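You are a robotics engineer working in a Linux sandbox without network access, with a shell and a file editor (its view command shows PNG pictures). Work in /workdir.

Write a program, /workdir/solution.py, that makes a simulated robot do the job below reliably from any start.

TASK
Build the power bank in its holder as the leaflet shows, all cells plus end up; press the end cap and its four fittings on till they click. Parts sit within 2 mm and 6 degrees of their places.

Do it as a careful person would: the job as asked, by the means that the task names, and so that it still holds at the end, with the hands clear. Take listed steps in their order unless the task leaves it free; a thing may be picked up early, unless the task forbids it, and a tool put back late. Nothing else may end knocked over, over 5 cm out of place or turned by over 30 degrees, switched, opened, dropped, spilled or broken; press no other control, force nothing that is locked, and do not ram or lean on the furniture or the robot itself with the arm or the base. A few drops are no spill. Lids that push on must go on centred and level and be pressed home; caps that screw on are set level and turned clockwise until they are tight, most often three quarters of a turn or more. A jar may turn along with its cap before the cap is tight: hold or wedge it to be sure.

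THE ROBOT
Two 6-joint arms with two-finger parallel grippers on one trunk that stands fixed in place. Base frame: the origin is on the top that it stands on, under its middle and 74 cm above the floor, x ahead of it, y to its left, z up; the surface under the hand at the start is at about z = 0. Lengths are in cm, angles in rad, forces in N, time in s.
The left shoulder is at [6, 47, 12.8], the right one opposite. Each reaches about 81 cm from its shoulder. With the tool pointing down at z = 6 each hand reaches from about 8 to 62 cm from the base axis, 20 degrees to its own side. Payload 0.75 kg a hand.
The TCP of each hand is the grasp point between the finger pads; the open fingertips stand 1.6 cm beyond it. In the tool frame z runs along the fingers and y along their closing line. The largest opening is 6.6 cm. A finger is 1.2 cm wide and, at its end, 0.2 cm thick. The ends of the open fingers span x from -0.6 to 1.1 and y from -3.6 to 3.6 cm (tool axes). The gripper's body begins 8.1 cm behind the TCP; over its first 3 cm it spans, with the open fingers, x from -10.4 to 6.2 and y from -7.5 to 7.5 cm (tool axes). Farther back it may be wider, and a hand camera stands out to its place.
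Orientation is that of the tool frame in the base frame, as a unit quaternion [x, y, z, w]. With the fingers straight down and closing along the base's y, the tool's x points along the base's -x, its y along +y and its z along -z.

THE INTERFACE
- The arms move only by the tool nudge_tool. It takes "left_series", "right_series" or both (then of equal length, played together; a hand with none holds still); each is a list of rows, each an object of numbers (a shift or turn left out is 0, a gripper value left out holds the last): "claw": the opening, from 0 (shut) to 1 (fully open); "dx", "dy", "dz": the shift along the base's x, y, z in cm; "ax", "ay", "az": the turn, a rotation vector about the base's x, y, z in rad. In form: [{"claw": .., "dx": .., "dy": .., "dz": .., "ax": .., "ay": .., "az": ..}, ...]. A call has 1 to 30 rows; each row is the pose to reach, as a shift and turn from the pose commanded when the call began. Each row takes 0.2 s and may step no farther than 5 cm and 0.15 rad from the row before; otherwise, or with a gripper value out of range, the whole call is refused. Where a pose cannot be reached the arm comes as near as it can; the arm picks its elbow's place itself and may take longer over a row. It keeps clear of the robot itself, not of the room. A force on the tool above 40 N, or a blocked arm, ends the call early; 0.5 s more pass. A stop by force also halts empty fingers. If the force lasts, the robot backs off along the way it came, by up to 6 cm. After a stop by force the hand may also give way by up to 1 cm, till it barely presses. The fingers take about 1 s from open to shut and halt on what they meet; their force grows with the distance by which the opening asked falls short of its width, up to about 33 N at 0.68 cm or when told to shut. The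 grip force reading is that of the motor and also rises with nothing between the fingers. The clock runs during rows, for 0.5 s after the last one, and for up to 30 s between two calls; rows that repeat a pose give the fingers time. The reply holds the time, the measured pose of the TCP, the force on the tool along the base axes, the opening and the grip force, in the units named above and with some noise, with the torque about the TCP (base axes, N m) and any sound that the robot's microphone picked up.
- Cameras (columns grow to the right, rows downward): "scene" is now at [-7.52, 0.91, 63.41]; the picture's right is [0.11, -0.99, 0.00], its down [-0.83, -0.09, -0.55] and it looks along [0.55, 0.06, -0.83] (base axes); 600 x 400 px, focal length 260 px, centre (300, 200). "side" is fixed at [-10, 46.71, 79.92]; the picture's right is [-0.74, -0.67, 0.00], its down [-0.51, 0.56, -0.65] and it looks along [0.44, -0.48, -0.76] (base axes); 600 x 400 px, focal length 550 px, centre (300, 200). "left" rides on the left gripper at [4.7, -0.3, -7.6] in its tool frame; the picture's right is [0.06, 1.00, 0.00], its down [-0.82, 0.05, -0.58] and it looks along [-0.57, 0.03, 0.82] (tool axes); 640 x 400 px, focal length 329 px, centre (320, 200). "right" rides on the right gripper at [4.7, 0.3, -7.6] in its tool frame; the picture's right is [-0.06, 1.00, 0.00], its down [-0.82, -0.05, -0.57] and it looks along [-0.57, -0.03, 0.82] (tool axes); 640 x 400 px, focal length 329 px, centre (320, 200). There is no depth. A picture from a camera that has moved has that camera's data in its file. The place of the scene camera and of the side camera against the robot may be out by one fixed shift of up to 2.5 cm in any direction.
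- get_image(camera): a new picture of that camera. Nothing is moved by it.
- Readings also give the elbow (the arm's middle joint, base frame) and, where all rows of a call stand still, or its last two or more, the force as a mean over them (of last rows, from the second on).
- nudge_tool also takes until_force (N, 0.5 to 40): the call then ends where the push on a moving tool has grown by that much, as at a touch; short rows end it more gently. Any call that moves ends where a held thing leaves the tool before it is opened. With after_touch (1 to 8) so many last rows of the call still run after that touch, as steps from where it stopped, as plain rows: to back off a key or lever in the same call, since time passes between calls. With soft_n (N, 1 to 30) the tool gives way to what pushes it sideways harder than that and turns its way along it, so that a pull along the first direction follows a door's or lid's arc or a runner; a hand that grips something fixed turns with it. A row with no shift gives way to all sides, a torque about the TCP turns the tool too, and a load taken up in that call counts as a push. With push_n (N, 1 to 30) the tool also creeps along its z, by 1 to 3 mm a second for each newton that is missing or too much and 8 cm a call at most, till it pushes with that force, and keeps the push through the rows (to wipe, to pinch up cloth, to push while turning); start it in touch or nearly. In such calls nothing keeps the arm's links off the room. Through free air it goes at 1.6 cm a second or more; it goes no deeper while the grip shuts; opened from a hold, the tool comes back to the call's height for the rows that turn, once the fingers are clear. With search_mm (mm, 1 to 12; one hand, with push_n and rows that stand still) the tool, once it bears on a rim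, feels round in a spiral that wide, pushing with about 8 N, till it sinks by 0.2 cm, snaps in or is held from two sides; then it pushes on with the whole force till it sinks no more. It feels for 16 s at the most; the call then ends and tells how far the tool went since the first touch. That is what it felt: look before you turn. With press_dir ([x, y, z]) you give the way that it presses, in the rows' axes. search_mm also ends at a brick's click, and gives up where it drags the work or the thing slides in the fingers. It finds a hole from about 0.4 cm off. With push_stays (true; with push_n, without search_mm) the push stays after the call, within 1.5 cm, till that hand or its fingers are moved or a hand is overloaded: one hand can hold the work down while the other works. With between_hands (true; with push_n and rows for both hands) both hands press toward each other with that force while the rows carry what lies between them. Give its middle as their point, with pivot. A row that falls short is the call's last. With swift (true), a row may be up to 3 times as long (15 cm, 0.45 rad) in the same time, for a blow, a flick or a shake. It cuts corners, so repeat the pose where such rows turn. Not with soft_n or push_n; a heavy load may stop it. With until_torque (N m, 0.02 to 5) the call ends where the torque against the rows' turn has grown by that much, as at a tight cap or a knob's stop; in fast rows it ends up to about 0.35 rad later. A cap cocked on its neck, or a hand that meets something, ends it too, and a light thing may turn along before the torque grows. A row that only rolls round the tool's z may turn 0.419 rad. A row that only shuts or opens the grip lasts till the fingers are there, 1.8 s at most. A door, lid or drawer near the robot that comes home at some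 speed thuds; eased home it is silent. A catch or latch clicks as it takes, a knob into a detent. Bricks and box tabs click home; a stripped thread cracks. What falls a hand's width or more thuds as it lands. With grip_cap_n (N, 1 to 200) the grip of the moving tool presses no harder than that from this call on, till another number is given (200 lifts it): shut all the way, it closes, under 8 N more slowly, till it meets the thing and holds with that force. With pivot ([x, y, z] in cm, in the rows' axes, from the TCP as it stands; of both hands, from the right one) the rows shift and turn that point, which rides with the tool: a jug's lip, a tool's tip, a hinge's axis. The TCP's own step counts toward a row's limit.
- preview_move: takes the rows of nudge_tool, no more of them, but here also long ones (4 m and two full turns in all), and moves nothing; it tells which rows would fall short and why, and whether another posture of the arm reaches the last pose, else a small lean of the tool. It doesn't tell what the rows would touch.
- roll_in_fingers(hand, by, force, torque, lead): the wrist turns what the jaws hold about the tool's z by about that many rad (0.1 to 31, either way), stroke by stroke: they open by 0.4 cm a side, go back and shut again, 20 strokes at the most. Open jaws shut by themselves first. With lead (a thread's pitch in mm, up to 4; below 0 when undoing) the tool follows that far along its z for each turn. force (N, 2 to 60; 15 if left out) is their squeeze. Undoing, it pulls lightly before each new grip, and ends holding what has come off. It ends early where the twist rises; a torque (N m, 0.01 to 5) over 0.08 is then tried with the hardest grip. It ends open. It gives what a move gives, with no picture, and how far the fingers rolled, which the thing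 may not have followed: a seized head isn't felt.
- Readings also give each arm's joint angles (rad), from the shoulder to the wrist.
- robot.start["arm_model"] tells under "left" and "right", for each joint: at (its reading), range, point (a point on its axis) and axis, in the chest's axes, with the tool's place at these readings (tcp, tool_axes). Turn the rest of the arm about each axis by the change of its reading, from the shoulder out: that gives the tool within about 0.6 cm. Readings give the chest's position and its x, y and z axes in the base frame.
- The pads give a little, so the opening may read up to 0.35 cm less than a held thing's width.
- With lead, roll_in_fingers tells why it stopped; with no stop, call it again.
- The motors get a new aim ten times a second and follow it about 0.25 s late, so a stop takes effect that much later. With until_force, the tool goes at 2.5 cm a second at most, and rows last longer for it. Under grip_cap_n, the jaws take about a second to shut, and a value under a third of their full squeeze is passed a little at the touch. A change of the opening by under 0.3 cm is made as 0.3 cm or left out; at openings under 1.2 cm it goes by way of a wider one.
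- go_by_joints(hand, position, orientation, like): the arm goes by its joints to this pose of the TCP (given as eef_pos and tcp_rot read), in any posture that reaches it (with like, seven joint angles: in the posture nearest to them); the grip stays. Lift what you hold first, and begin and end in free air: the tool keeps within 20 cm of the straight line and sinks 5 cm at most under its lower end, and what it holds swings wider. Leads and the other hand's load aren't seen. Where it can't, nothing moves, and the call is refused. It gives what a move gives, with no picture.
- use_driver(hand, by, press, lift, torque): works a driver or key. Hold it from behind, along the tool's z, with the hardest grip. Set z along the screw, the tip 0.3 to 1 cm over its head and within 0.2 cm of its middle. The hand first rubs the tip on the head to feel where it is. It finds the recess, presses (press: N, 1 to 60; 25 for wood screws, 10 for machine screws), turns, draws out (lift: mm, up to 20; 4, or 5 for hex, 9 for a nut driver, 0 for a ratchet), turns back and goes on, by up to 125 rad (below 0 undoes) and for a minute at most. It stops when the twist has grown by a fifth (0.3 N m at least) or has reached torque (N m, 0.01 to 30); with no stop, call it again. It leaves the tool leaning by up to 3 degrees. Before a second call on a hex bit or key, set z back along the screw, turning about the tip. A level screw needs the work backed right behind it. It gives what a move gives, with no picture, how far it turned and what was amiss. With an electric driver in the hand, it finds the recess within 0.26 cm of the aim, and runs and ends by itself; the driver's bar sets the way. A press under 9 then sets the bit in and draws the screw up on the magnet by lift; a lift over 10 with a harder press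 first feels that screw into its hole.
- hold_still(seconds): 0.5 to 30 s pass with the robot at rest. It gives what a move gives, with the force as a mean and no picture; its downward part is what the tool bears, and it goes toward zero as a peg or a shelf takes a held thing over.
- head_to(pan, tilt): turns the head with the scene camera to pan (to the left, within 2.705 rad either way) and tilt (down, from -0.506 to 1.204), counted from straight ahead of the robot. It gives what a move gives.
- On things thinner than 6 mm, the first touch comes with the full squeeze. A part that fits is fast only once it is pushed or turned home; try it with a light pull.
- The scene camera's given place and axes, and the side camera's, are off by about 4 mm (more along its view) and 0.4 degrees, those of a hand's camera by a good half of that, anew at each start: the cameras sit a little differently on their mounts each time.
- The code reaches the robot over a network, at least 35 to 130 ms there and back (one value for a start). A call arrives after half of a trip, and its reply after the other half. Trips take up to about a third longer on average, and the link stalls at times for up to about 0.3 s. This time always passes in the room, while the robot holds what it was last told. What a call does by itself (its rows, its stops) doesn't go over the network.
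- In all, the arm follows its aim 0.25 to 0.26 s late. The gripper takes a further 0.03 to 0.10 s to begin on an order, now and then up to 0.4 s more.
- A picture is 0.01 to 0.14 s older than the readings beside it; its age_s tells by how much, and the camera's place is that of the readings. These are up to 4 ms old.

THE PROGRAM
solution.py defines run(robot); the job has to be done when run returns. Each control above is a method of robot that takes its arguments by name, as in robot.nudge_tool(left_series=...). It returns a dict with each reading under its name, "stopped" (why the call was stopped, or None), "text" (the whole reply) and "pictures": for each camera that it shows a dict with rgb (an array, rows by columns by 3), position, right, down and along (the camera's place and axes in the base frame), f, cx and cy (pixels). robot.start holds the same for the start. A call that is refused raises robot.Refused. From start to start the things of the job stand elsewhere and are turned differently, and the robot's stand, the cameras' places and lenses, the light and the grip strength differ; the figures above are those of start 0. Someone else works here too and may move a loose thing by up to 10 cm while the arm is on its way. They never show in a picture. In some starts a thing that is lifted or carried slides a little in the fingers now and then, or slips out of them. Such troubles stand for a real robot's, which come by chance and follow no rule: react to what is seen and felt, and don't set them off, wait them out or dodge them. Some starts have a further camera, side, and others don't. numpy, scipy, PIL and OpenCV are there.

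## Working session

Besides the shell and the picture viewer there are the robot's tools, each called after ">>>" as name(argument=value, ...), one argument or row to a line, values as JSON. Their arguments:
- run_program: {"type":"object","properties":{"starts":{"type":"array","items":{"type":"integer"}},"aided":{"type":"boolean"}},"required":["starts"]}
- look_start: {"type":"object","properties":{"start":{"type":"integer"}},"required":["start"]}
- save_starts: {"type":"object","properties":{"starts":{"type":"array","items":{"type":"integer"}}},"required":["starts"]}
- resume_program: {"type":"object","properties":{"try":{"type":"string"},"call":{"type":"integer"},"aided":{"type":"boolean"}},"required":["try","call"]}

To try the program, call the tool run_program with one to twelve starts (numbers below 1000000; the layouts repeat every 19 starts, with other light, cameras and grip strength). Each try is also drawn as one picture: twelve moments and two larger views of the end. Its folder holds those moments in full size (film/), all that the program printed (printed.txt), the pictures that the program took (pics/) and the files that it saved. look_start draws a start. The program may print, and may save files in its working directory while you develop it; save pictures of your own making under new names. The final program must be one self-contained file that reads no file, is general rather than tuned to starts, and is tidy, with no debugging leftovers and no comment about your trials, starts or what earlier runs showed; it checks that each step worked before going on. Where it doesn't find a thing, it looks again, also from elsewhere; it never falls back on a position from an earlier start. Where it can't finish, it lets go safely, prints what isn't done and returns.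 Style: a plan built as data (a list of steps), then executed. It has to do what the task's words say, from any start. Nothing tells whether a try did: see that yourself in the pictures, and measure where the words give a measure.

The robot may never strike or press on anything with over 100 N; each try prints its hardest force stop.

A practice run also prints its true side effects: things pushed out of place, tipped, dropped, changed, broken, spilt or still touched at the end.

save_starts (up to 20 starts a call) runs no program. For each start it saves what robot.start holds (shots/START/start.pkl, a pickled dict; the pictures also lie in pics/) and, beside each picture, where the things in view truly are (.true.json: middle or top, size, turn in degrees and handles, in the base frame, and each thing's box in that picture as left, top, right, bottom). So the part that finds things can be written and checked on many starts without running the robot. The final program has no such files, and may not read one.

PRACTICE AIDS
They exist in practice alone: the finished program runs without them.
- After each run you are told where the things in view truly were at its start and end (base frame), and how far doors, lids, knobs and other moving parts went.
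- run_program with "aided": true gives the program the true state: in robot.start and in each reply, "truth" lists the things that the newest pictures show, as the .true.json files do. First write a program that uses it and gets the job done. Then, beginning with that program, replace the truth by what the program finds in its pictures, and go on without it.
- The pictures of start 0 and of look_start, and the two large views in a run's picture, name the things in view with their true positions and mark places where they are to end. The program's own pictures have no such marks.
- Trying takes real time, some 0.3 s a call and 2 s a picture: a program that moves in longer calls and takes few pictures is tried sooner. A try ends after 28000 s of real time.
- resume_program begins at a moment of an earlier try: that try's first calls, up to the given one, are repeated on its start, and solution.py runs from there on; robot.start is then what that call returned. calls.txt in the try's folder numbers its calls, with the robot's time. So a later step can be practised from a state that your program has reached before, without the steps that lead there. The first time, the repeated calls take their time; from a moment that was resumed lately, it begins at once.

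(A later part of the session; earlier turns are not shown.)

```bash
cd /workdir && cat src/50_arm.py src/55_space.py src/90_plan.py src/95_run.py
```

```text
# ---------------------------------------------------------------- the arms

class Trouble(Exception):
    """A step went wrong.  `lost` is the thing, if any, whose place is no longer known."""

    def __init__(self, what, lost=None):
        super().__init__(what)
        self.lost = lost


class NoWay(Trouble):
    """The arm cannot get there, and has not moved."""


class Chain:
    """The kinematics of one arm, with the errors of its joint readings."""

    JOINTS = [0, 1, 3, 4, 5, 6]
    UNSURE = np.r_[[2.5 * DEG] * 6, [0.6 * DEG] * 4, [0.5] * 3, [0.4 * DEG] * 3]

    def __init__(self, model, chest):
        self.at, self.range, points, axes = (np.array(model[key], float)[self.JOINTS]
                                             for key in ('at', 'range', 'point', 'axis'))
        self.points, self.axes = apply(chest, points), unit(axes) @ chest[:3, :3].T
        self.home = chest @ pose(model['tcp'], Rotation.from_matrix(np.array(model['tool_axes']).T).as_matrix())
        self.shoulder = self.points[1]
        self.errors = np.zeros(len(self.UNSURE))

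    def nominal(self, q):
        """The tool's pose, its Jacobian and the places of the joints, if the readings were true."""
        R, t, axes, points = np.eye(3), np.zeros(3), [], []
        for axis, point, angle in zip(self.axes, self.points, q - self.at):
            axes.append(R @ axis)
            points.append(R @ point + t)
            R = R @ turn(axis * angle)
            t = points[-1] - R @ point
        T, axes, points = pose(t, R) @ self.home, np.array(axes), np.array(points)
        return T, np.vstack([np.cross(axes, T[:3, 3] - points).T, axes.T]), points

    def bent(self, q, errors=None):
        """The same with the errors: offsets of the joints, their sag under gravity and a shift of the whole arm."""
        errors = self.errors if errors is None else errors
        T, J, _ = self.nominal(q)
        lever = (J[2] - 12 * np.cross(J[3:].T, T[:3, 2])[:, 2]) / 50
        T, J, points = self.nominal(q + errors[:6] + np.r_[0, errors[6:10], 0] * lever)
        return step6(errors[10:]) @ T, J, points

    def tool(self, q):
        return self.bent(q)[0]

    def solve(self, T, q, model=None):
        """The joints near q that bring the tool to T, or None."""
        for _ in range(20):
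            now, J, _ = (model or self.bent)(q)
            dq = np.linalg.solve(J + 1e-9 * np.eye(6), gap6(now, T))
            size = np.abs(dq).max()
            q = q + dq * min(1.0, 0.5 / max(size, 1e-9))
            if size < 2e-5:
                return q
        return None

    def posture(self, T):
        """The joints for T with the elbow up and the wrist bent down, or None if a joint would be near its end."""
        wrist = T[:3, 3] - 20 * T[:3, 2] - self.shoulder
        if np.linalg.norm(wrist) > 59.0:
            return None
        q = self.at.copy()
        before = self.points[4] - self.shoulder
        q[0] = wrap(q[0] + (np.arctan2(wrist[1], wrist[0]) - np.arctan2(before[1], before[0])) * self.axes[0, 2])
        q[1:5] = 0.4, 1.1, 0.0, 1.5
        now, J, _ = self.nominal(q)
        spun = now[:3, :3].T @ T[:3, :3]
        q[5] += np.arctan2(spun[1, 0] - spun[0, 1], spun[0, 0] + spun[1, 1]) * np.sign(J[3:, 5] @ now[:3, 2])
        q = self.solve(T, q)
        if q is None:
            return None
        q[5] = wrap(q[5])
        return q if self.usable(q, 0.08) else None

    def usable(self, q, margin):
        """Whether the posture is clear of the joints' ends and of awkward folds, with the elbow over the robot's stand."""
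        inside = (q > self.range[:, 0] + margin).all() and (q < self.range[:, 1] - margin).all()
        elbow = abs(self.shoulder[1]) + (8.0 - 30.6 * np.sin(q[1] + 0.2)) * np.sin(q[0]) + 3 * abs(np.cos(q[0]))
        bent = q[2] > 0.25 + 3.5 * margin and q[4] > 0.2 + margin and abs(q[3]) < 1.8 - margin
        return inside and bent and elbow < 58.5 - 6 * margin


class Arm:
    """Moves one arm.  Friction keeps each joint behind its aim, so the aim is set that far ahead (`slack`)."""

    BAND = np.array([2.2, 14.0, 6.0, 3.5, 7.0, 3.5]) * 1e-3
    GIVE = np.array([0, 5.0, 5.0, 0, 20.0, 0]) * 1e-5  # rad for each N cm

    def __init__(self, robot, side):
        self.robot, self.side = robot, side
        start = robot.start
        chest = pose(start['chest position'], Rotation.from_matrix(np.array(start['chest axes']).T).as_matrix())
        self.chain = Chain(start['arm_model'][side], chest)
        self.slack = np.zeros(6)
        self.held = self.grip = self.settled = None
        self.clicked = False
        self.take(start)
        self.full = self.width
        self.mount = inv(self.read) @ View(start['pictures'][side]).T

    def take(self, reply):
        self.reply = reply
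        self.read = pose(reply[self.side + '_eef_pos'], Rotation.from_quat(reply[self.side + '_tcp_rot']).as_matrix())
        q = np.array(reply[self.side + '_joint angles'])[Chain.JOINTS]
        exact = self.chain.solve(self.read, q, self.chain.nominal)
        self.q = q if exact is None else exact
        self.width = reply[self.side + '_width']
        if self.held:
            self.held.T = self.T @ self.grip

    @property
    def T(self):
        return self.chain.tool(self.q)

    def bearing(self, point):
        """The direction from the shoulder to the point."""
        return np.arctan2(*(point - self.chain.shoulder)[1::-1])

    def view(self):
        view = View(self.robot.get_image(camera=self.side)['pictures'][self.side], self.T @ self.mount)
        view.hand = Fingers(view, self.mount, self.width)
        return view

    def send(self, rows, width=None, **how):
        """Runs rows of shifts and turns; tells whether they ran to their end."""
        series = [dict(zip(('dx', 'dy', 'dz', 'ax', 'ay', 'az'), map(float, row))) for row in rows]
        if width is not None:
            series = [dict(row, claw=float(np.clip(width / self.full, 0, 1))) for row in series]
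        self.take(self.robot.nudge_tool(**{self.side + '_series': series}, **how))
        self.clicked |= any(sound in str(self.reply.get('heard')) for sound in ('snap', 'click'))
        if self.reply['stopped']:
            self.slack = np.zeros(6)
        return not self.reply['stopped']

    def jaws(self, width):
        return self.send(np.zeros((2, 6)), width)

    def relax(self):
        """Takes the slack out of the aim, so that the arm does not creep on."""
        row, self.slack = -self.chain.nominal(self.q)[1] @ self.slack, np.zeros(6)
        self.send([row])

    def press(self):
        """Leans straight down, 3 N harder each time, till it clicks; then eases off."""
        J = self.chain.nominal(self.q)[1]
        row, count = -3 * J @ (J[2] * self.GIVE), 0
        while count < 16 and not self.clicked and np.linalg.norm(self.reply[self.side + '_force']) < 35:
            if not self.send([row]):
                return
            count += 1
        if count:
            self.send(np.linspace(0, -count * row, 5)[1:])

    def follow(self, path, width=None, rest=0):
        """Runs through a list of joint angles, and rests for some rows at its end."""
        path = list(path) + [path[-1]] * rest
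        for first in range(0, len(path), 28):
            origin, before, rows = self.chain.tool(self.q + self.slack), path[first - 1] if first else self.q, []
            last = np.zeros(6)
            for q in path[first:first + 28]:
                self.slack = np.where(np.abs(q - before) > 3e-4, np.sign(q - before) * self.BAND, self.slack)
                step = gap6(origin, self.chain.tool(q + self.slack)) - last
                last = last + step / max(1.0, np.linalg.norm(step[:3]) / 4.8, np.linalg.norm(step[3:]) / 0.14)
                rows.append(last)
                before = q
            if not self.send(rows, width):
                return False
        return True

    def error(self, T, point):
        """The shift of a point in the tool's frame, and the turn, that are missing to pose T."""
        return gap6(self.T @ pose(point), T @ pose(point))

    def creep(self, want, **how):
        """A short shift and turn of the tool.  The arm ignores tiny turns, so a turn starts with a wiggle."""
        turning, roll = want[3:].any(), self.T[:3, 2]
        used, J = np.repeat([1, turning], 3), self.chain.nominal(self.q)[1]
        n = int(np.ceil(max(np.linalg.norm(want[:3]) / 0.5, np.linalg.norm(want[3:]) / 0.05, 0.5)))
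        shares, wiggle = np.arange(1, n + 1)[:, None] / n, np.zeros((n + turning, 6))
        if turning:
            shares = np.vstack([shares[:1] / 2, shares])
            wiggle[:-1, 3:] = roll * 0.02
        step = want.copy()
        for _ in range(25):
            rows, slack = shares * step + wiggle, self.slack
            aims = np.linalg.solve(J, rows.T).T
            for change in np.diff(aims, axis=0, prepend=0):
                slack = np.clip(slack + change, -self.BAND, self.BAND)
            step += (want - J @ (aims[-1] - slack + self.slack)) * used
        before = self.q
        if not self.send(rows, **how):
            return False
        went = self.q - before
        self.slack = np.where((np.abs(went) > 4e-3) & (not turning), np.sign(went) * self.BAND, slack)
        return True

    def steer(self, T, point, turning=False, gain=1.0):
        """One short step down that brings a point in the tool's frame to where it is at pose T."""
        want = self.error(T, point) * np.r_[gain, gain, 1, [turning] * 3]
        want[2] = min(want[2], -0.05)
        want[:3] -= np.cross(want[3:], self.T[:3, :3] @ point)
        if not self.creep(want):
            raise Trouble('the hand met something')
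        return self.error(T, point)

    def line(self, T, cm=1.0, q=None):
        """The joint angles along the straight way to T, as far as the arm reaches."""
        path = [self.q if q is None else q]
        start = self.chain.tool(path[0])
        gap = gap6(start, T)
        n = int(np.ceil(max(np.linalg.norm(gap[:3]) / cm, np.linalg.norm(gap[3:]) / 0.07, 0.5)))
        for k in range(1, n + 1):
            q = self.chain.solve(moved(start, gap * k / n), path[-1])
            if q is None or not self.chain.usable(q, 0.02):
                break
            path.append(q)
        return path[1:] or path

    def arc(self, start, goal):
        """The joint angles between two postures, all joints in step, easing in and out."""
        speeds = np.array([self.chain.nominal(q)[1] @ (goal - start) for q in np.linspace(start, goal, 5)])
        n = max(np.linalg.norm(speeds[:, :3], axis=1).max() / 3.0, np.linalg.norm(speeds[:, 3:], axis=1).max() / 0.1)
        steps = np.r_[0.5, np.ones(int(n)), 0.5]
        return [start + (goal - start) * part for part in np.cumsum(steps) / steps.sum()]
# ---------------------------------------------------------------- keeping clear

def lattice(xs, ys, zs, radius):
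    points = np.stack(np.meshgrid(xs, ys, zs), -1).reshape(-1, 3)
    return np.c_[points, np.full(len(points), radius)]


def finger_balls():
    balls = []
    for z in (1.4, 0.8, 0.1, -0.7, -1.6, -2.5, -3.5, -5.0, -6.5):
        part = min((1.46 - z) / 5, 1.2)
        balls.append(lattice(np.linspace(-0.11 - 1.8 * part, 0.94 + 0.9 * part, 3), (0.5 * part + 0.1, 2.6 * part + 0.2), [z],
                             0.1 + 0.35 * part))
    return np.vstack(balls)


FINGER = finger_balls()
PALM = np.vstack([lattice((-2, 0, 2), np.linspace(-6.8, 6.8, 9), [-8.8], 1.4),
                  lattice((3.5, 5.3), (-1, 1), [-8.2], 1.6), lattice((-9.6, -7, -4.5), (-1.5, 1.5), (-11.3, -13.5), 1.6),
                  lattice([0], [0], (-12, -15, -18, -21), 4.5)])
POLE = [Thing(Kind('foot of the pole', (9.4, 9.4, 7), [Slab(disc(4.7), 0, 5, 'grey')], turns=0), np.eye(4)),
        Thing(Kind('pole', (6.4, 6.4, 70), [], turns=0), spin(EY, -5 * DEG))]


def room(arm, q, width, obstacles, load=None, table=True):
    """How far the arm in posture q, with the points `load` in its tool frame, stays from the table and the obstacles."""
    T, _, joints = arm.chain.bent(q)
    finger = FINGER + (0, width / 2, 0, 0)
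    balls = np.vstack([finger, finger * (1, -1, 1, 1), PALM] + ([] if load is None else [np.c_[load, load[:, 0] * 0]]))
    points = np.vstack([apply(T, balls[:, :3]), np.linspace(joints[2], joints[4], 7)])
    radii = np.r_[balls[:, 3], np.full(7, 4.0)]
    least = (points[:, 2] - radii).min() if table else 5.0
    for thing in obstacles:
        near = np.linalg.norm(points - thing.middle, axis=1) - radii < np.linalg.norm(thing.kind.size) / 2 + least
        if near.any():
            least = min(least, (thing.distance(points[near]) - radii[near]).min())
    return least


def lifted(arm, q, height):
    """Posture q with the arm swung up, at the shoulder while that leans forward, till the tool is that high."""
    q = q.copy()
    while arm.chain.tool(q)[2, 3] < height and q[2] > 0.4:
        q[1 if q[1] > -0.1 else 2] -= 0.02
        q[4] += 0.02 * (q[4] < 2.05)
    return q


def route(arm, goal, width, obstacles):
    """The lowest of some ways to the posture `goal` that keeps clear, or None."""
    load = apply(arm.grip, arm.held.outline()) if arm.held else None
    ends = [room(arm, q, width, obstacles, load) for q in (arm.q, goal)]
    for margin, plumb in ((1.5, 0), (1.5, 3), (0.7, 0), (0.7, 3), (0.7, 7), (0.2, 7)):
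        up, down = ([q] + (arm.line(raised(arm.chain.tool(q), plumb), q=q) if plumb else []) for q in (arm.q, goal))
        for height, drawn_in in ((0, 0), (11, 0), (14, 0), (18, 0), (23, 0), (18, 0.4), (25, 0.4), (25, -0.4)):
            vias = [lifted(arm, q, height) for q in (up[-1], down[-1])]
            if drawn_in:
                vias.insert(1, lifted(arm, sum(vias) / 2 + np.array([0, -0.7, 1, 0, -0.3, 0]) * drawn_in, height))
            path = list(up)
            for q in vias + down[-1:]:
                if np.abs(q - path[-1]).max() > 1e-6:
                    path += arm.arc(path[-1], q)
            path = path[1:] + down[-2::-1] or [goal]
            tips = np.array([arm.chain.tool(q)[:3, 3] for q in [arm.q] + path])
            away = [np.linalg.norm((tips[1:] - tip) * (1, 1, not plumb), axis=1) for tip in tips[[0, -1]]]
            needed = np.minimum(margin, np.minimum(*[end - 0.15 + 0.1 * margin * far for end, far in zip(ends, away)]))
            if all(arm.chain.usable(q, 0) and room(arm, q, width, obstacles, load) >= need for q, need in zip(path, needed)):
                return path
    return None
# ---------------------------------------------------------------- the plan

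@dataclass
class Step:
    """A part goes to `at` in the frame of the first of the parts `on`, guided over the last `depth` of its way down.
    It comes down `beside` that place while a neighbour is in the way, and may end off by `play`."""
    kind: Kind
    on: tuple
    at: tuple
    depth: float
    click: bool = False
    beside: float = 0.0
    play: float = 0.18


PLAN = [*[Step(CELL, (BASE,), (x, 0, 0.4), 2.0, beside=-0.4, play=0.35) for x in BORES[::-1]],
        Step(SPACER, (BASE, CELL), (0, 0, 6.25), 0.7, play=0.22),
        Step(STRIP, (SPACER,), (0, 0, 0.84), 0.55),
        Step(BOARD, (SPACER, STRIP), (0, 0, 1.1), 0.3),
        Step(GAUGE, (BOARD,), (WINDOW, 0, 0.16), 0.25, play=0.13),
        Step(SLEEVE, (SPACER, BOARD, GAUGE), (0, 0, -5.0), 6.4, play=0.25),
        Step(CAP, (SLEEVE,), (0, 0, 6.95), 0.4, True),
        Step(RED, (CAP,), (BUTTON, 0, 0.47), 0.55, True),
        Step(YELLOW, (CAP,), (LENS, 0, 0.47), 0.55, True),
        *[Step(COVER, (CAP,), (x, 0, 0.47), 0.55, True) for x in PORTS]]
def run(robot):
    builder, done = Builder(robot, Counter(step.kind for step in PLAN)), 0
    try:
        builder.find_fixtures()
        for step in PLAN:
            if not builder.do(step):
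                print('The %s sits in its place, but it has not been heard to click.' % step.kind.name)
            done += 1
        print('The power bank is built.')
    except (Trouble, robot.Refused) as trouble:
        print('Stopped: %s.  Not done: %s.' % (trouble, ', '.join(step.kind.name for step in PLAN[done:])))
    for finish in (builder.empty_hands, *[partial(builder.park, arm) for arm in builder.arms]):
        with suppress(Trouble, robot.Refused):
            finish()
```

```bash
cd /workdir && cat src/60_bench.py src/45_hand.py
```

```text
# ---------------------------------------------------------------- the bench: what is where, and how the arms get there

def facing(rot, point, seen_at):
    """The tool's pose, turned as `rot`, that has the point at these tool coordinates."""
    return pose(point - rot[:3, :3] @ seen_at, rot[:3, :3])


class Bench:
    def __init__(self, robot):
        self.robot = robot
        self.arms = [Arm(robot, side) for side in ('left', 'right')]
        self.things = list(POLE)

    def all(self, kind):
        return [thing for thing in self.things if thing.kind is kind]

    def one(self, kind):
        return self.all(kind)[0]

    def others(self, *these):
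        return [thing for thing in self.things if thing not in these]

    def nearest(self, point):
        return sorted(self.arms, key=lambda arm: np.linalg.norm(point - arm.chain.shoulder))

    # -- moving

    def fits(self, arm, T, width, *ignored, load=None):
        """The room that the arm has at pose T; less than none if it is out of reach."""
        q = arm.chain.posture(T)
        return -9.0 if q is None else room(arm, q, width, self.others(arm.held, *ignored), load)

    def viewpoints(self, arm, T, point, seen_at, swings=(0, 30, -30, 60, -60, 90, -90)):
        """Free poses, turned much as T, that have the point near these tool coordinates; the likest first."""
        outward = np.cross(unit((point - arm.chain.shoulder) * (1, 1, 0)), EZ)
        for swing, side, farther, lean in product(swings, (1, 0), (0, 2, 4, 7), (0, 8, -8, 16, -16, 25, -25)):
            rot = spin(outward, lean * DEG) @ spin(EZ, swing * DEG) @ T
            look = facing(rot, point, np.multiply(seen_at, (1, side, 1)) + (-0.5 * farther, 0, farther))
            if self.fits(arm, look, arm.full) > 1.0:
                yield look

    def first_view(self, arm, looks):
        """A list with a picture from the first of these poses that the open hand can get to."""
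        for look in islice(looks, 5):
            with suppress(NoWay):
                self.travel(arm, look, arm.full)
                return [arm.view()]
        return []

    def look_at(self, arm, T, point, seen_at):
        """A picture of the point, taken with the hand open and turned much as T."""
        for view in self.first_view(arm, self.viewpoints(arm, T, point, seen_at)):
            return view
        raise NoWay('the %s hand cannot get a view' % arm.side)

    def park(self, arm):
        if np.linalg.norm(arm.T[:3, 3] - self.home(arm)[:3, 3]) > 6:
            self.go(arm, self.home(arm), None if arm.held else arm.full, 0)

    def travel(self, arm, T, width=None, rest=2):
        for other in self.arms:
            if other is not arm:
                self.park(other)
        self.go(arm, T, width, rest)

    def go(self, arm, T, width, rest):
        goal = arm.chain.posture(T)
        path = goal is not None and route(arm, goal, max(width or 0, arm.width), self.others(arm.held))
        if not path:
            raise NoWay('the %s arm has no free way' % arm.side)
        if width is not None:
            rest = max(rest, int(abs(width - arm.width) + 1) - len(path))
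        if not arm.follow(path, width, rest):
            raise Trouble('the %s arm was stopped: %s' % (arm.side, arm.reply['stopped']))

    @staticmethod
    def home(arm):
        return tool_pose(arm.chain.shoulder * (1, 0.9, 0) + (18, 0, 24), 0)

    # -- measuring

    def locate(self, views, things, cm, deg, slide=0):
        """Fits the things, as one, to the views.  They may be off by these shifts and turns along and about the
        base axes.  Returns how well the views agree with the result."""
        lead, view = things[0], views[-1]
        if slide:
            edges = [e for e in (Edges(view, thing, self.things) for thing in things) if len(e)]
            if not edges:
                return 0.0
            point = apply(edges[0].body.T, edges[0].p.mean(0))
            jump = pose(view.on_level(view.project(point) + best_slide(edges, slide), point[2]) - point)
            for thing in things:
                thing.T = jump @ thing.T
        turns = np.broadcast_to(deg, 3) * (1, 1, lead.kind.turns > 0 or abs(lead.T[2, 2]) < 0.9)
        frees = [Free(things, pose(lead.middle), spread(cm, turns))]
        for v in views:
            apart = np.linalg.norm(gap6(v.T, view.T) * (0.01, 0.01, 0.01, 1, 1, 1))
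            frees.append(Free([v], v.T, spread(0.01 + 0.15 * apart, 0.04 + 0.3 * apart)))
        poses = [v.T for v in views]
        agreement = pooled(refine(list(product(views, things)), frees, self.things, (8, 6, 4, 3, 2, 2) if slide else (4, 3, 2, 2)))
        for v, T in zip(views, poses):
            v.T = T
        return agreement

    def track(self, views, view, things, cm, deg):
        """Adds the view to the list and fits the things to it, if it shows them near their places."""
        before = [thing.T for thing in things]
        best, poses = 0.45, before
        for slide in (0, 10, 30):
            for thing, T in zip(things, before):
                thing.T = T
            overall = self.locate([*views, view], things, cm, deg, slide)
            mark = min(overall, pooled([Edges(view, thing, self.things) for thing in things])) - slide / 300
            if mark > best:
                best, poses = mark, [thing.T for thing in things]
            if best > 0.72:
                break
        for thing, T in zip(things, poses):
            thing.T = T
        views += [view] * (poses is not before)

    def calibrate(self, arm, first):
        """Looks at the holder from several sides and fits the errors of the arm's readings and of its camera's mount."""
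        holder, base, chain, mount = self.one(HOLDER), self.one(BASE), arm.chain, arm.mount
        guess = holder.T
        ahead = arm.bearing(holder.pos)
        inward = np.sign(chain.shoulder[1])
        unsure = np.r_[chain.UNSURE, [0.25] * 3, [0.3 * DEG] * 3, np.array([3, 3, 0.1]) * (1 if first else 1e-4)]
        x, shots = np.zeros(len(unsure)), []

        def unpack(x):
            return x[:16], mount @ step6(x[16:22]), guess @ flat(x[22], x[23], 0, x[24])

        def misfit(x):
            errors, camera, place = unpack(x)
            found = [weight @ log6(inv(seen) @ inv(place) @ chain.bent(q, errors)[0] @ camera) for q, seen, weight, _ in shots]
            return np.concatenate(found + [shot[3].misfit(camera) * 0.7 for shot in shots[2:]] + [x / unsure])

        for heading, lean, height, width in ((10, 12, 20, 6.6), (0, 8, 11, 6.6), (50, 0, 10, 6.6), (100, -10, 10, 5.2),
                                             (-40, 10, 10, 6.6), (-85, -10, 10, 4), (0, 35, 10, 6.6), (-25, 20, 15, 2.5),
                                             (10, 12, 20, 1)):
            aim = np.array([4.7 - (height + 7.6) * np.tan((21 if width > 4.5 else 14) * DEG), 0, height])
            options = [raised(facing(tool_pose((0, 0, 0), ahead + heading * DEG * inward, (lean + more) * DEG), base.middle, aim), up)
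                       for up in (0, 2, 4) for more in (0, 8 if abs(heading) < 90 else -8)]
            T = next((T for T in options if self.fits(arm, T, arm.full) > 1.5), None)
            if T is None:
                continue
            self.travel(arm, T, width, rest=3)
            view = arm.view()
            du, dv = best_slide([Edges(view, thing, self.things) for thing in (holder, base)], (75, 40, 40, 14)[min(len(shots), 3)]) / view.f
            view.T = view.T @ step6(np.array([0, 0, 0, dv, -du, 0]))
            free, play = Free([view], view.T, spread(1, 3)), Free([base], base.T, spread((0.03, 0.03, 0), (0, 0, 0.2)))
            edges = refine([(view, holder), (view, base)], [free, play], self.things, (12, 9, 6, 4, 3, 2))
            if edges[0].agreement() < 0.6:
                continue
            weight = np.linalg.inv(np.linalg.cholesky(free.cov + spread(0.008, 0.03)))
            shots.append((arm.q, inv(holder.T) @ view.T, weight, view.hand))
            for shot in shots[2:]:
                shot[3].measure(arm.mount, 9 if len(shots) < 6 else 4)
            x = least_squares(misfit, x, x_scale=unsure, loss='soft_l1', f_scale=1.5, max_nfev=12).x
            chain.errors, arm.mount, holder.T = unpack(x)
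            base.T = raised(holder.T, 0.8)
        if len(shots) < 5:
            raise Trouble('the %s hand could not see the holder well enough' % arm.side)
class Fingers:
    """The outline of both fingers in their own camera's picture.  `mount` is the camera's pose in the tool frame."""

    RIM = np.array([(1.82, 2.59, -3.5), (0.94, 0.0, 1.46), (-0.11, 0.0, 1.46), (-1.88, 0.49, -3.5)])
    ROOT = np.array([(-1.88, 9.0, -3.5), (1.0, 9.0, -3.5)])
    KNUCKLE = np.array([(2.35, 1.0, -4.0), (2.35, 9.0, -4.0), (0.0, 9.0, -5.0), (0.0, 1.0, -5.0)])

    def __init__(self, view, mount, width):
        self.view, self.width = view, width
        self.mask = np.zeros(view.rgb.shape[:2], np.uint8)
        for side in (-1, 1):
            for outline in (np.vstack([self.RIM, self.ROOT]), self.KNUCKLE):
                cv2.fillPoly(self.mask, [np.round(self.pixels(outline, side, mount) * 16).astype(np.int32)], 1, shift=4)
        self.near = cv2.dilate(self.mask, np.ones((9, 9), np.uint8))

    def pixels(self, points, side, mount):
        p = apply(inv(mount), (points + (0, self.width / 2, 0)) * (1, side, 1))
        return p[:, :2] / p[:, 2:] * self.view.f + self.view.centre

    @staticmethod
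    def at(mask, uv):
        return mask[np.clip(np.round(uv[:, 1]).astype(int), 0, mask.shape[0] - 1),
                    np.clip(np.round(uv[:, 0]).astype(int), 0, mask.shape[1] - 1)] > 0

    def cast(self, uv, reach, colour):
        hidden = self.at(self.mask, uv)
        reach[hidden], colour[hidden] = 1.0, paint('black')

    def rims(self, mount):
        """For the three edges at the end of each finger: where it starts, where it ends, and its outward normal."""
        for side in (-1, 1):
            uv = self.pixels(self.RIM, side, mount)
            for a, b in ((uv[1], uv[1] + (uv[0] - uv[1]) * 0.4), (uv[1], uv[2]), (uv[2], uv[2] + (uv[3] - uv[2]) * 0.6)):
                normal = unit((b - a)[::-1] * (1, -1))
                yield a, b, normal * np.sign(normal @ (a - uv.mean(0)))

    def measure(self, mount, span):
        """Finds those edges in the picture."""
        s, self.seen = np.arange(-span, span, 0.1), []
        for a, b, normal in self.rims(mount):
            points = a + np.linspace(0.2, 0.8, 5)[:, None] * (b - a)
            line = points[:, None] + normal * s[:, None]
            level = sum(self.view.sample(line + normal[::-1] * (k, -k)) for k in range(-2, 3)).mean(2) / 5
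            slope = gaussian_filter1d(level, 7, axis=1, order=1) * 10
            self.seen.append((points + normal * s[slope.argmax(1), None])[slope.max(1) > 0.03])

    def misfit(self, mount):
        return np.concatenate([(seen - a) @ normal for (a, _, normal), seen in zip(self.rims(mount), self.seen)])
```

```bash
cd /workdir && cat src/70_find.py
```

```text
# ---------------------------------------------------------------- finding things

# hue from, hue to, least saturation, least brightness
HUES = dict(wood=(18, 46, 0.22, 0.17), teal=(172, 203, 0.4, 0.1), green=(110, 172, 0.4, 0.12), blue=(203, 240, 0.5, 0.06),
            purple=(245, 300, 0.3, 0.12), red=(-20, 12, 0.5, 0.2), orange=(12, 36, 0.64, 0.2), yellow=(44, 70, 0.42, 0.25))
UNSEEN = Thing(Kind('what may stand there', (200, 200, 7.8), []), np.eye(4))


def colour_masks(rgb):
    """Which pixels have which colour, once the picture is balanced on the wood and the mat."""
    def sort(image):
        hue, saturation, value = cv2.split(cv2.cvtColor(image.astype(np.float32), cv2.COLOR_RGB2HSV))
        masks = {name: ((hue - lo) % 360 < hi - lo) & (saturation > s) & (value > v) for name, (lo, hi, s, v) in HUES.items()}
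        plain = ~np.any(list(masks.values()), axis=0)
        return dict(masks, plain=plain, dark=plain & (value < 0.32))

    rgb = cv2.GaussianBlur(rgb, (0, 0), 0.6)
    masks = sort(rgb)
    gains = np.vstack([rgb[masks['wood']] / (0.70, 0.59, 0.44), rgb[masks['teal']] / (0.18, 0.60, 0.66), (1, 1, 1)])
    return sort(rgb / np.median(gains, axis=0))


def hull(view, points):
    return cv2.convexHull(np.clip(view.project(points), -2000, 2000).astype(np.float32))[:, 0]


def along_sight(view, point, height):
    return view.on_level(view.project(point), height)


def covered(view, things):
    """The pixels that the fingers or these things take up."""
    mask = np.zeros(view.rgb.shape[:2], np.uint8)
    for thing in things:
        points = apply(thing.T, thing.outline() if thing.kind is LEAFLET else thing.kind.corners) if thing.slabs else []
        points = [p for p in points if (p - view.pos) @ view.T[:3, 2] > 1]
        if points:
            cv2.fillConvexPoly(mask, np.round(hull(view, points)).astype(np.int32), 1)
    mask = cv2.dilate(mask, np.ones((7, 7) if view.hand else (3, 3), np.uint8))
    return (mask | view.hand.near if view.hand else mask) > 0


def in_work_area(points):
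    x, y = points[..., 0], points[..., 1]
    return (x > -4) & (x < 61) & (y > -38) & (y < 52) & (np.hypot(x - 6, np.abs(y) - 47) > 17)


def best_match(view, evidence, kind, rest, point, patch, yaws):
    """The pose in which the kind's outline, resting like this near the point, covers the evidence best in that patch."""
    corners = apply(rest, kind.corners)
    scale = view.f / np.linalg.norm(point - view.pos)
    radius = np.linalg.norm(kind.size) / 2 * scale
    zoom = min(1.0, max(50 / radius, 8 / (np.sort(kind.size)[1] * scale)))
    pad = int(3 * radius * zoom) + 12
    image = cv2.resize(evidence, None, fx=zoom, fy=zoom, interpolation=cv2.INTER_AREA)
    image = cv2.copyMakeBorder(image, *[2 * pad] * 4, cv2.BORDER_CONSTANT, value=0.3)
    middle = point + EZ * corners[:, 2].max() / 2
    anchor, best = view.project(middle), (-1.0, None, 0.0)
    for yaw in yaws:
        T = flat(*point, yaw)
        outline = (hull(view, apply(T, corners)) - anchor) * zoom
        lead = np.clip(np.ceil(4 - outline.min(0)).astype(int), 0, pad)
        inside = np.zeros(np.clip(outline.max(0) + lead + 5, 1, 2 * pad).astype(int)[::-1], np.uint8)
        cv2.fillConvexPoly(inside, np.round((outline + lead) * 16).astype(np.int32), 1, shift=4)
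        ring = cv2.dilate(inside, np.ones((7, 7), np.uint8)) - inside
        template = (inside / max(inside.sum(), 1) - 0.6 * ring / max(ring.sum(), 1)).astype(np.float32)
        (x0, y0), (x1, y1) = np.round(np.clip(patch, 0, view.size - 1) * zoom).astype(int) + 2 * pad - lead
        window = image[y0:y1 + inside.shape[0], x0:x1 + inside.shape[1]]
        _, score, _, at = cv2.minMaxLoc(cv2.matchTemplate(window, template, cv2.TM_CCORR))
        if score > best[0]:
            pixel = (np.add(at, (x0, y0)) + lead - 2 * pad + 0.5) / zoom - 0.5
            best = score, pose(view.on_level(pixel, middle[2]) - middle) @ T @ rest, yaw
    return best


def guesses(view, kind, things, near=None):
    """For each patch of the kind's colour and each way that it can rest: its likeliest pose there, with a score."""
    if view.masks is None:
        view.masks = colour_masks(view.rgb)
    hidden = covered(view, [t for t in things if t.kind is not MAT and not (t.kind is RACK and kind is CELL)])
    places = view.on_level(np.indices(view.size).T, 1.0)
    scale = view.f / np.linalg.norm((view.on_level(view.centre, 0) if near is None else near) - view.pos)
    area = np.sort(kind.size)[1] * max(kind.size) * scale ** 2
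    mask = view.masks[kind.colour].astype(np.uint8)
    contours, tree = cv2.findContours(mask, cv2.RETR_CCOMP, cv2.CHAIN_APPROX_SIMPLE)
    for k, contour in enumerate(contours):
        if tree[0, k, 3] >= 0 and cv2.contourArea(contour) < 0.5 * area:
            cv2.fillPoly(mask, [contour], 1)
    mask = cv2.morphologyEx(mask, cv2.MORPH_OPEN, np.ones((5, 5) if view.hand else (3, 3), np.uint8))
    evidence = np.where(hidden, 0.3, mask).astype(np.float32)
    wanted = in_work_area(places) & (near is None or np.linalg.norm(places - near, axis=2) < 5 + max(kind.size) / 2)
    count, _, boxes, centres = cv2.connectedComponentsWithStats(mask * (wanted & ~hidden))
    margin = np.array([[-1], [1]]) * area ** 0.5 * 0.4
    for k, rest in product(np.flatnonzero(boxes[1:, 4] > min(0.12 * area, 400)) + 1, kind.rests):
        patch, point = np.array([boxes[k, :2], boxes[k, :2] + boxes[k, 2:4]]), view.on_level(centres[k], 1) - 0.7 * EZ
        alike = not kind.turns and abs(rest[2, 2]) > 0.99
        score, T, yaw = best_match(view, evidence, kind, rest, point, patch + margin, np.arange(-180, -179 if alike else 0, 6) * DEG)
        if score > 0.3:
            middle = apply(T, (0, 0, kind.size[2] / 2))
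            yaws = yaw + np.arange(-6, -5 if alike else 6.1, 1.5) * DEG
            yield best_match(view, evidence, kind, rest, np.r_[middle[:2], 0.3], view.project(middle) + margin, yaws)[:2]


def plus_mark(view, cell, end, scene):
    """How much darker and redder than its surround the middle of an end of the cell (1: top, 0: foot) is.
    None if the view does not show that end well."""
    centre, outward = apply(cell.T, (0, 0, end * CELL.size[2])), cell.T[:3, 2] * (2 * end - 1)
    points = centre + np.vstack([disc(r, n=16) for r in (0.04, 0.09, 0.14, 0.19, 0.33, 0.4)]) @ cell.T[:3, :2].T
    uv = view.project(points)
    reach = view.look(uv, scene)[0]
    if unit(view.pos - centre) @ outward < 0.4 or not view.inside(uv).all() or reach.min() < (centre - view.pos) @ view.T[:3, 2] - 1:
        return None
    red, green, _ = view.sample(uv[None])[0].T + 0.03
    inner, outer = np.split(red / green ** 2, [64])
    return np.percentile(inner, 95) / np.median(outer)


class Finder(Bench):
    """Keeps track of where the things are.  `wanted` tells how many there are of each kind."""

    def __init__(self, robot, wanted):
        super().__init__(robot)
        self.wanted = dict(sorted({RACK: 1, **wanted}.items(), key=lambda item: -sum(item[0].size)))
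        self.head = np.eye(4)

    def levels(self, thing):
        """The heights on which the thing may rest where it is: table, mat, stands, or in or on the rack."""
        def inset(under):
            return (np.array(under.kind.size) / 2 - np.abs(apply(inv(under.T), thing.middle)))[:2].min()

        if thing.kind is not RACK and any(inset(rack) > 0 for rack in self.all(RACK)):
            return [0.62, 1.8]
        on_mat = inset(self.one(MAT))
        possible = {0.0: on_mat < 0.6, 0.3: on_mat > -0.6, 1.0: thing.kind in (STRIP, BOARD, GAUGE, CAP)}
        return [level for level in possible if possible[level]]

    def settle(self, views, thing, cm):
        """Fits the thing freely, then as resting level on the ground if it seems to.  Returns how well that agrees."""
        agreement = self.locate(views, [thing], (cm, cm, 0.3), 6)
        loose, kind = thing.T, thing.kind
        up = EZ - loose[:3, 2] * loose[2, 2]
        if kind.turns or abs(loose[2, 2]) > 0.7:
            axis = np.abs(loose[2, :3]).argmax()
            up = loose[:3, axis] * np.sign(loose[2, axis])
        if unit(up)[2] > np.cos((3 + 6 / max(kind.size)) * DEG):
            rest = kind.resting(pose(rot=turn(np.cross(unit(up), EZ)) @ loose[:3, :3]))
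            height = apply(rest, (0, 0, kind.size[2] / 2))[2]
            ground = min(self.levels(thing), key=lambda level: abs(level + height - thing.middle[2]))
            thing.T = shift(*along_sight(views[-1], thing.middle, ground + height)[:2], ground) @ rest
            level = self.locate(views, [thing], (0.2, 0.2, 0.06), (0.5, 0.5, 3))
            if level > agreement - 0.12:
                return level + 0.03
        thing.T = loose
        lowest = apply(loose, kind.corners)[:, 2].min()
        return agreement - 0.05 - 0.6 * max(min(abs(lowest - level) for level in [0.0, *self.levels(thing)]) - 0.12, 0)

    def identify(self, views, kind, near=None):
        """Adds a thing of this kind that the views show; tells whether there was one."""
        found = [(*guess, view) for view in views for guess in guesses(view, kind, self.things, near)]
        best, best_mark = None, 1.1
        for score, T, view in sorted(found, key=lambda guess: -guess[0])[:3 + 2 * len(kind.rests)]:
            middle = Thing(kind, T).middle
            levels = [0.3] if near is None else self.levels(Thing(kind, T))
            for level, flip in product(levels, (0, np.pi)[:1 + (kind in (BOARD, CAP))]):
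                thing = Thing(kind, pose(along_sight(view, middle, middle[2] + level - 0.3) - middle) @ T @ spin(EZ, flip))
                if near is None:
                    mark = score + self.locate(views, [thing], (1, 1, 0), (0, 0, 2))
                else:
                    mark = 0.5 * score + self.settle(views, thing, 0.4) + 0.08 * (thing.T[2, 2] > 0.9)
                if mark > best_mark and all(t.distance(thing.middle[None])[0] > 0 for t in self.all(kind)):
                    best, best_mark = thing, mark
        self.things += [best] if best else []
        return best is not None

    def overview(self):
        """A picture from the head with both arms out of the way."""
        for arm in self.arms:
            self.park(arm)
        view = View(self.robot.get_image(camera='scene')['pictures']['scene'])
        view.T = self.head @ view.T
        return view

    def find_fixtures(self):
        """Finds mat, leaflet, holder and rack from the head, and calibrates both arms on the holder."""
        for pan, tilt in ((0, 1.0), (0.25, 0.9), (-0.25, 0.9), (0, 1.15)):
            self.robot.head_to(pan=pan, tilt=tilt)
            view, self.things = self.overview(), list(POLE)
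            if all([self.identify([view], kind) for kind in (MAT, LEAFLET, HOLDER)]):
                break
        else:
            raise Trouble('the mat, the leaflet or the holder is not to be seen')
        self.identify([view], RACK)
        fixtures, holder = self.others(*POLE), self.one(HOLDER)
        frees = [Free([thing], pose(thing.pos), spread((2, 2, 0), (0, 0, 2))) for thing in fixtures]
        refine([(view, thing) for thing in fixtures], frees + [Free([view], pose(view.pos), spread((0, 0, 1.5), 0.1))], self.things)
        base, seen = Thing(BASE, raised(holder.T, 0.8)), holder.T
        base.built = True
        self.things.append(base)
        with self.high_up():
            for arm in self.arms:
                self.calibrate(arm, arm is self.arms[0])
        for body in (view, *[thing for thing in fixtures if thing is not holder]):
            body.T = holder.T @ inv(seen) @ body.T
        self.head = view.T @ inv(view.read)

    @contextmanager
    def high_up(self):
        """Keeps the arms above anything that may stand on the table."""
        for arm in self.arms:
            if arm.T[2, 3] < 11:
                arm.follow(arm.line(raised(arm.T, 11 - arm.T[2, 3]), 1.5))
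        self.things.append(UNSEEN)
        try:
            yield
        finally:
            self.things.remove(UNSEEN)

    def missing(self):
        return [kind for kind, count in self.wanted.items() if len(self.all(kind)) < count]

    def clue(self, view, visited):
        """Where the picture most plainly shows something that no known thing accounts for; None if nowhere."""
        picture = np.round(view.rgb * 255).astype(np.uint8)
        ground = cv2.medianBlur(picture, 25).astype(np.float32)
        odd = cv2.GaussianBlur(np.linalg.norm(picture - ground, axis=2) / (np.linalg.norm(ground, axis=2) + 20), (0, 0), 1.0)
        masks, places = colour_masks(view.rgb), view.on_level(np.indices(view.size).T, 1.0)
        coloured = np.any([masks[kind.colour] for kind in self.missing()], axis=0)
        score = (np.minimum(odd, 0.5) + 0.3 * coloured) * (odd > 0.2) * in_work_area(places)
        score[covered(view, [thing for thing in self.things if thing.kind not in (MAT, RACK)])] = 0
        for point in visited:
            score[np.linalg.norm(places - point, axis=2) < 4] = 0
        if not score.any():
            return None
        score -= (score > 0) * 0.002 * np.linalg.norm(places - visited[-1], axis=2) if visited else 0
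        return places[np.unravel_index(score.argmax(), score.shape)]

    def search(self, first=None):
        """Looks till all parts are known: at the given point, then where the head sees something, then everywhere."""
        visited, overview = [], None
        raster = [p for p in lattice(np.arange(2, 58, 9.0), np.arange(-34, 48, 9.0), [1], 0)[:, :3] if in_work_area(p)]
        with self.high_up():
            while [kind for kind in self.missing() if kind is not RACK]:
                point = None if visited else first
                if point is None and len(visited) < 30:
                    overview = overview or self.overview()
                    point = self.clue(overview, visited)
                if point is None:
                    raster = [p for p in raster if min(np.linalg.norm(p - q) for q in visited + [np.full(3, 99)]) > 4]
                    if not raster:
                        raise Trouble('the %s is nowhere to be seen' % self.missing()[-1].name)
                    point = raster[0]
                visited.append(point)
                self.examine(point)

    def examine(self, point):
        """Looks at a place steeply and at a slant, and brings up to date what is known to lie there."""
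        for swings, arm in product(((0, 30, -30), (60, -60, 90, -90)), self.nearest(point)):
            T = tool_pose(point, arm.bearing(point))
            looks = [list(islice(self.viewpoints(arm, T, point, at, swings), 5)) for at in ((-12, -1.5, 11), (-2, 1.5, 12))]
            views = [view for look in looks for view in self.first_view(arm, look)] if all(looks) else []
            if len(views) == 2:
                return self.take_stock(views, point)

    def take_stock(self, views, point):
        for thing in self.others(*POLE, UNSEEN):
            if thing.built or thing.kind in (HOLDER, LEAFLET) or thing.distance(point[None])[0] > 5:
                continue
            T, edges = thing.T, [Edges(view, thing, self.things) for view in views]
            if min(map(len, edges)) > (60 if thing.kind in (MAT, RACK) else 15):
                if self.locate(views, [thing], (0.3, 0.3, 0), (0, 0, 0.1 if thing.kind is MAT else 2)) < 0.4:
                    thing.T = T
                    self.things = self.others(thing) if thing.kind is not MAT else self.things
        kinds = self.missing()
        while any([self.identify(views, kind, point) for kind in kinds]):
            kinds = self.missing()

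    def read_poles(self, cell, views):
        """Turns the cell's pose end for end if the views show that its plus end is the other one.
        Tells whether they show an end at all."""
        for end in (1, 0):
            marks = [mark for mark in (plus_mark(view, cell, end, self.things) for view in views) if mark is not None]
            if marks:
                if (max(marks) > 1.7) != end:
                    cell.T = cell.T @ shift(z=CELL.size[2]) @ spin(EX, np.pi)
                return True
        return False

    def look_at_end(self, cell):
        """Finds out which end of a lying cell is plus."""
        for arm, askew, end in product(self.nearest(cell.middle), (0, 25, -25, 45, -45), (0, 1)):
            point, inward = apply(cell.T, (0, 0, end * CELL.size[2])), cell.T[:3, 2] * (1 - 2 * end)
            T = tool_pose(point, np.arctan2(inward[1], inward[0]))
            views = self.first_view(arm, self.viewpoints(arm, T, point, (-7, 0, 5), [askew]))
            if views and self.locate(views, [cell], (0.5, 0.5, 0.06), (0.5, 0.5, 6), slide=20) < 0.5:
                raise Trouble('the cell is not where it was', cell)
            if self.read_poles(cell, views):
                return
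        raise Trouble('neither end of a lying cell can be seen')
```

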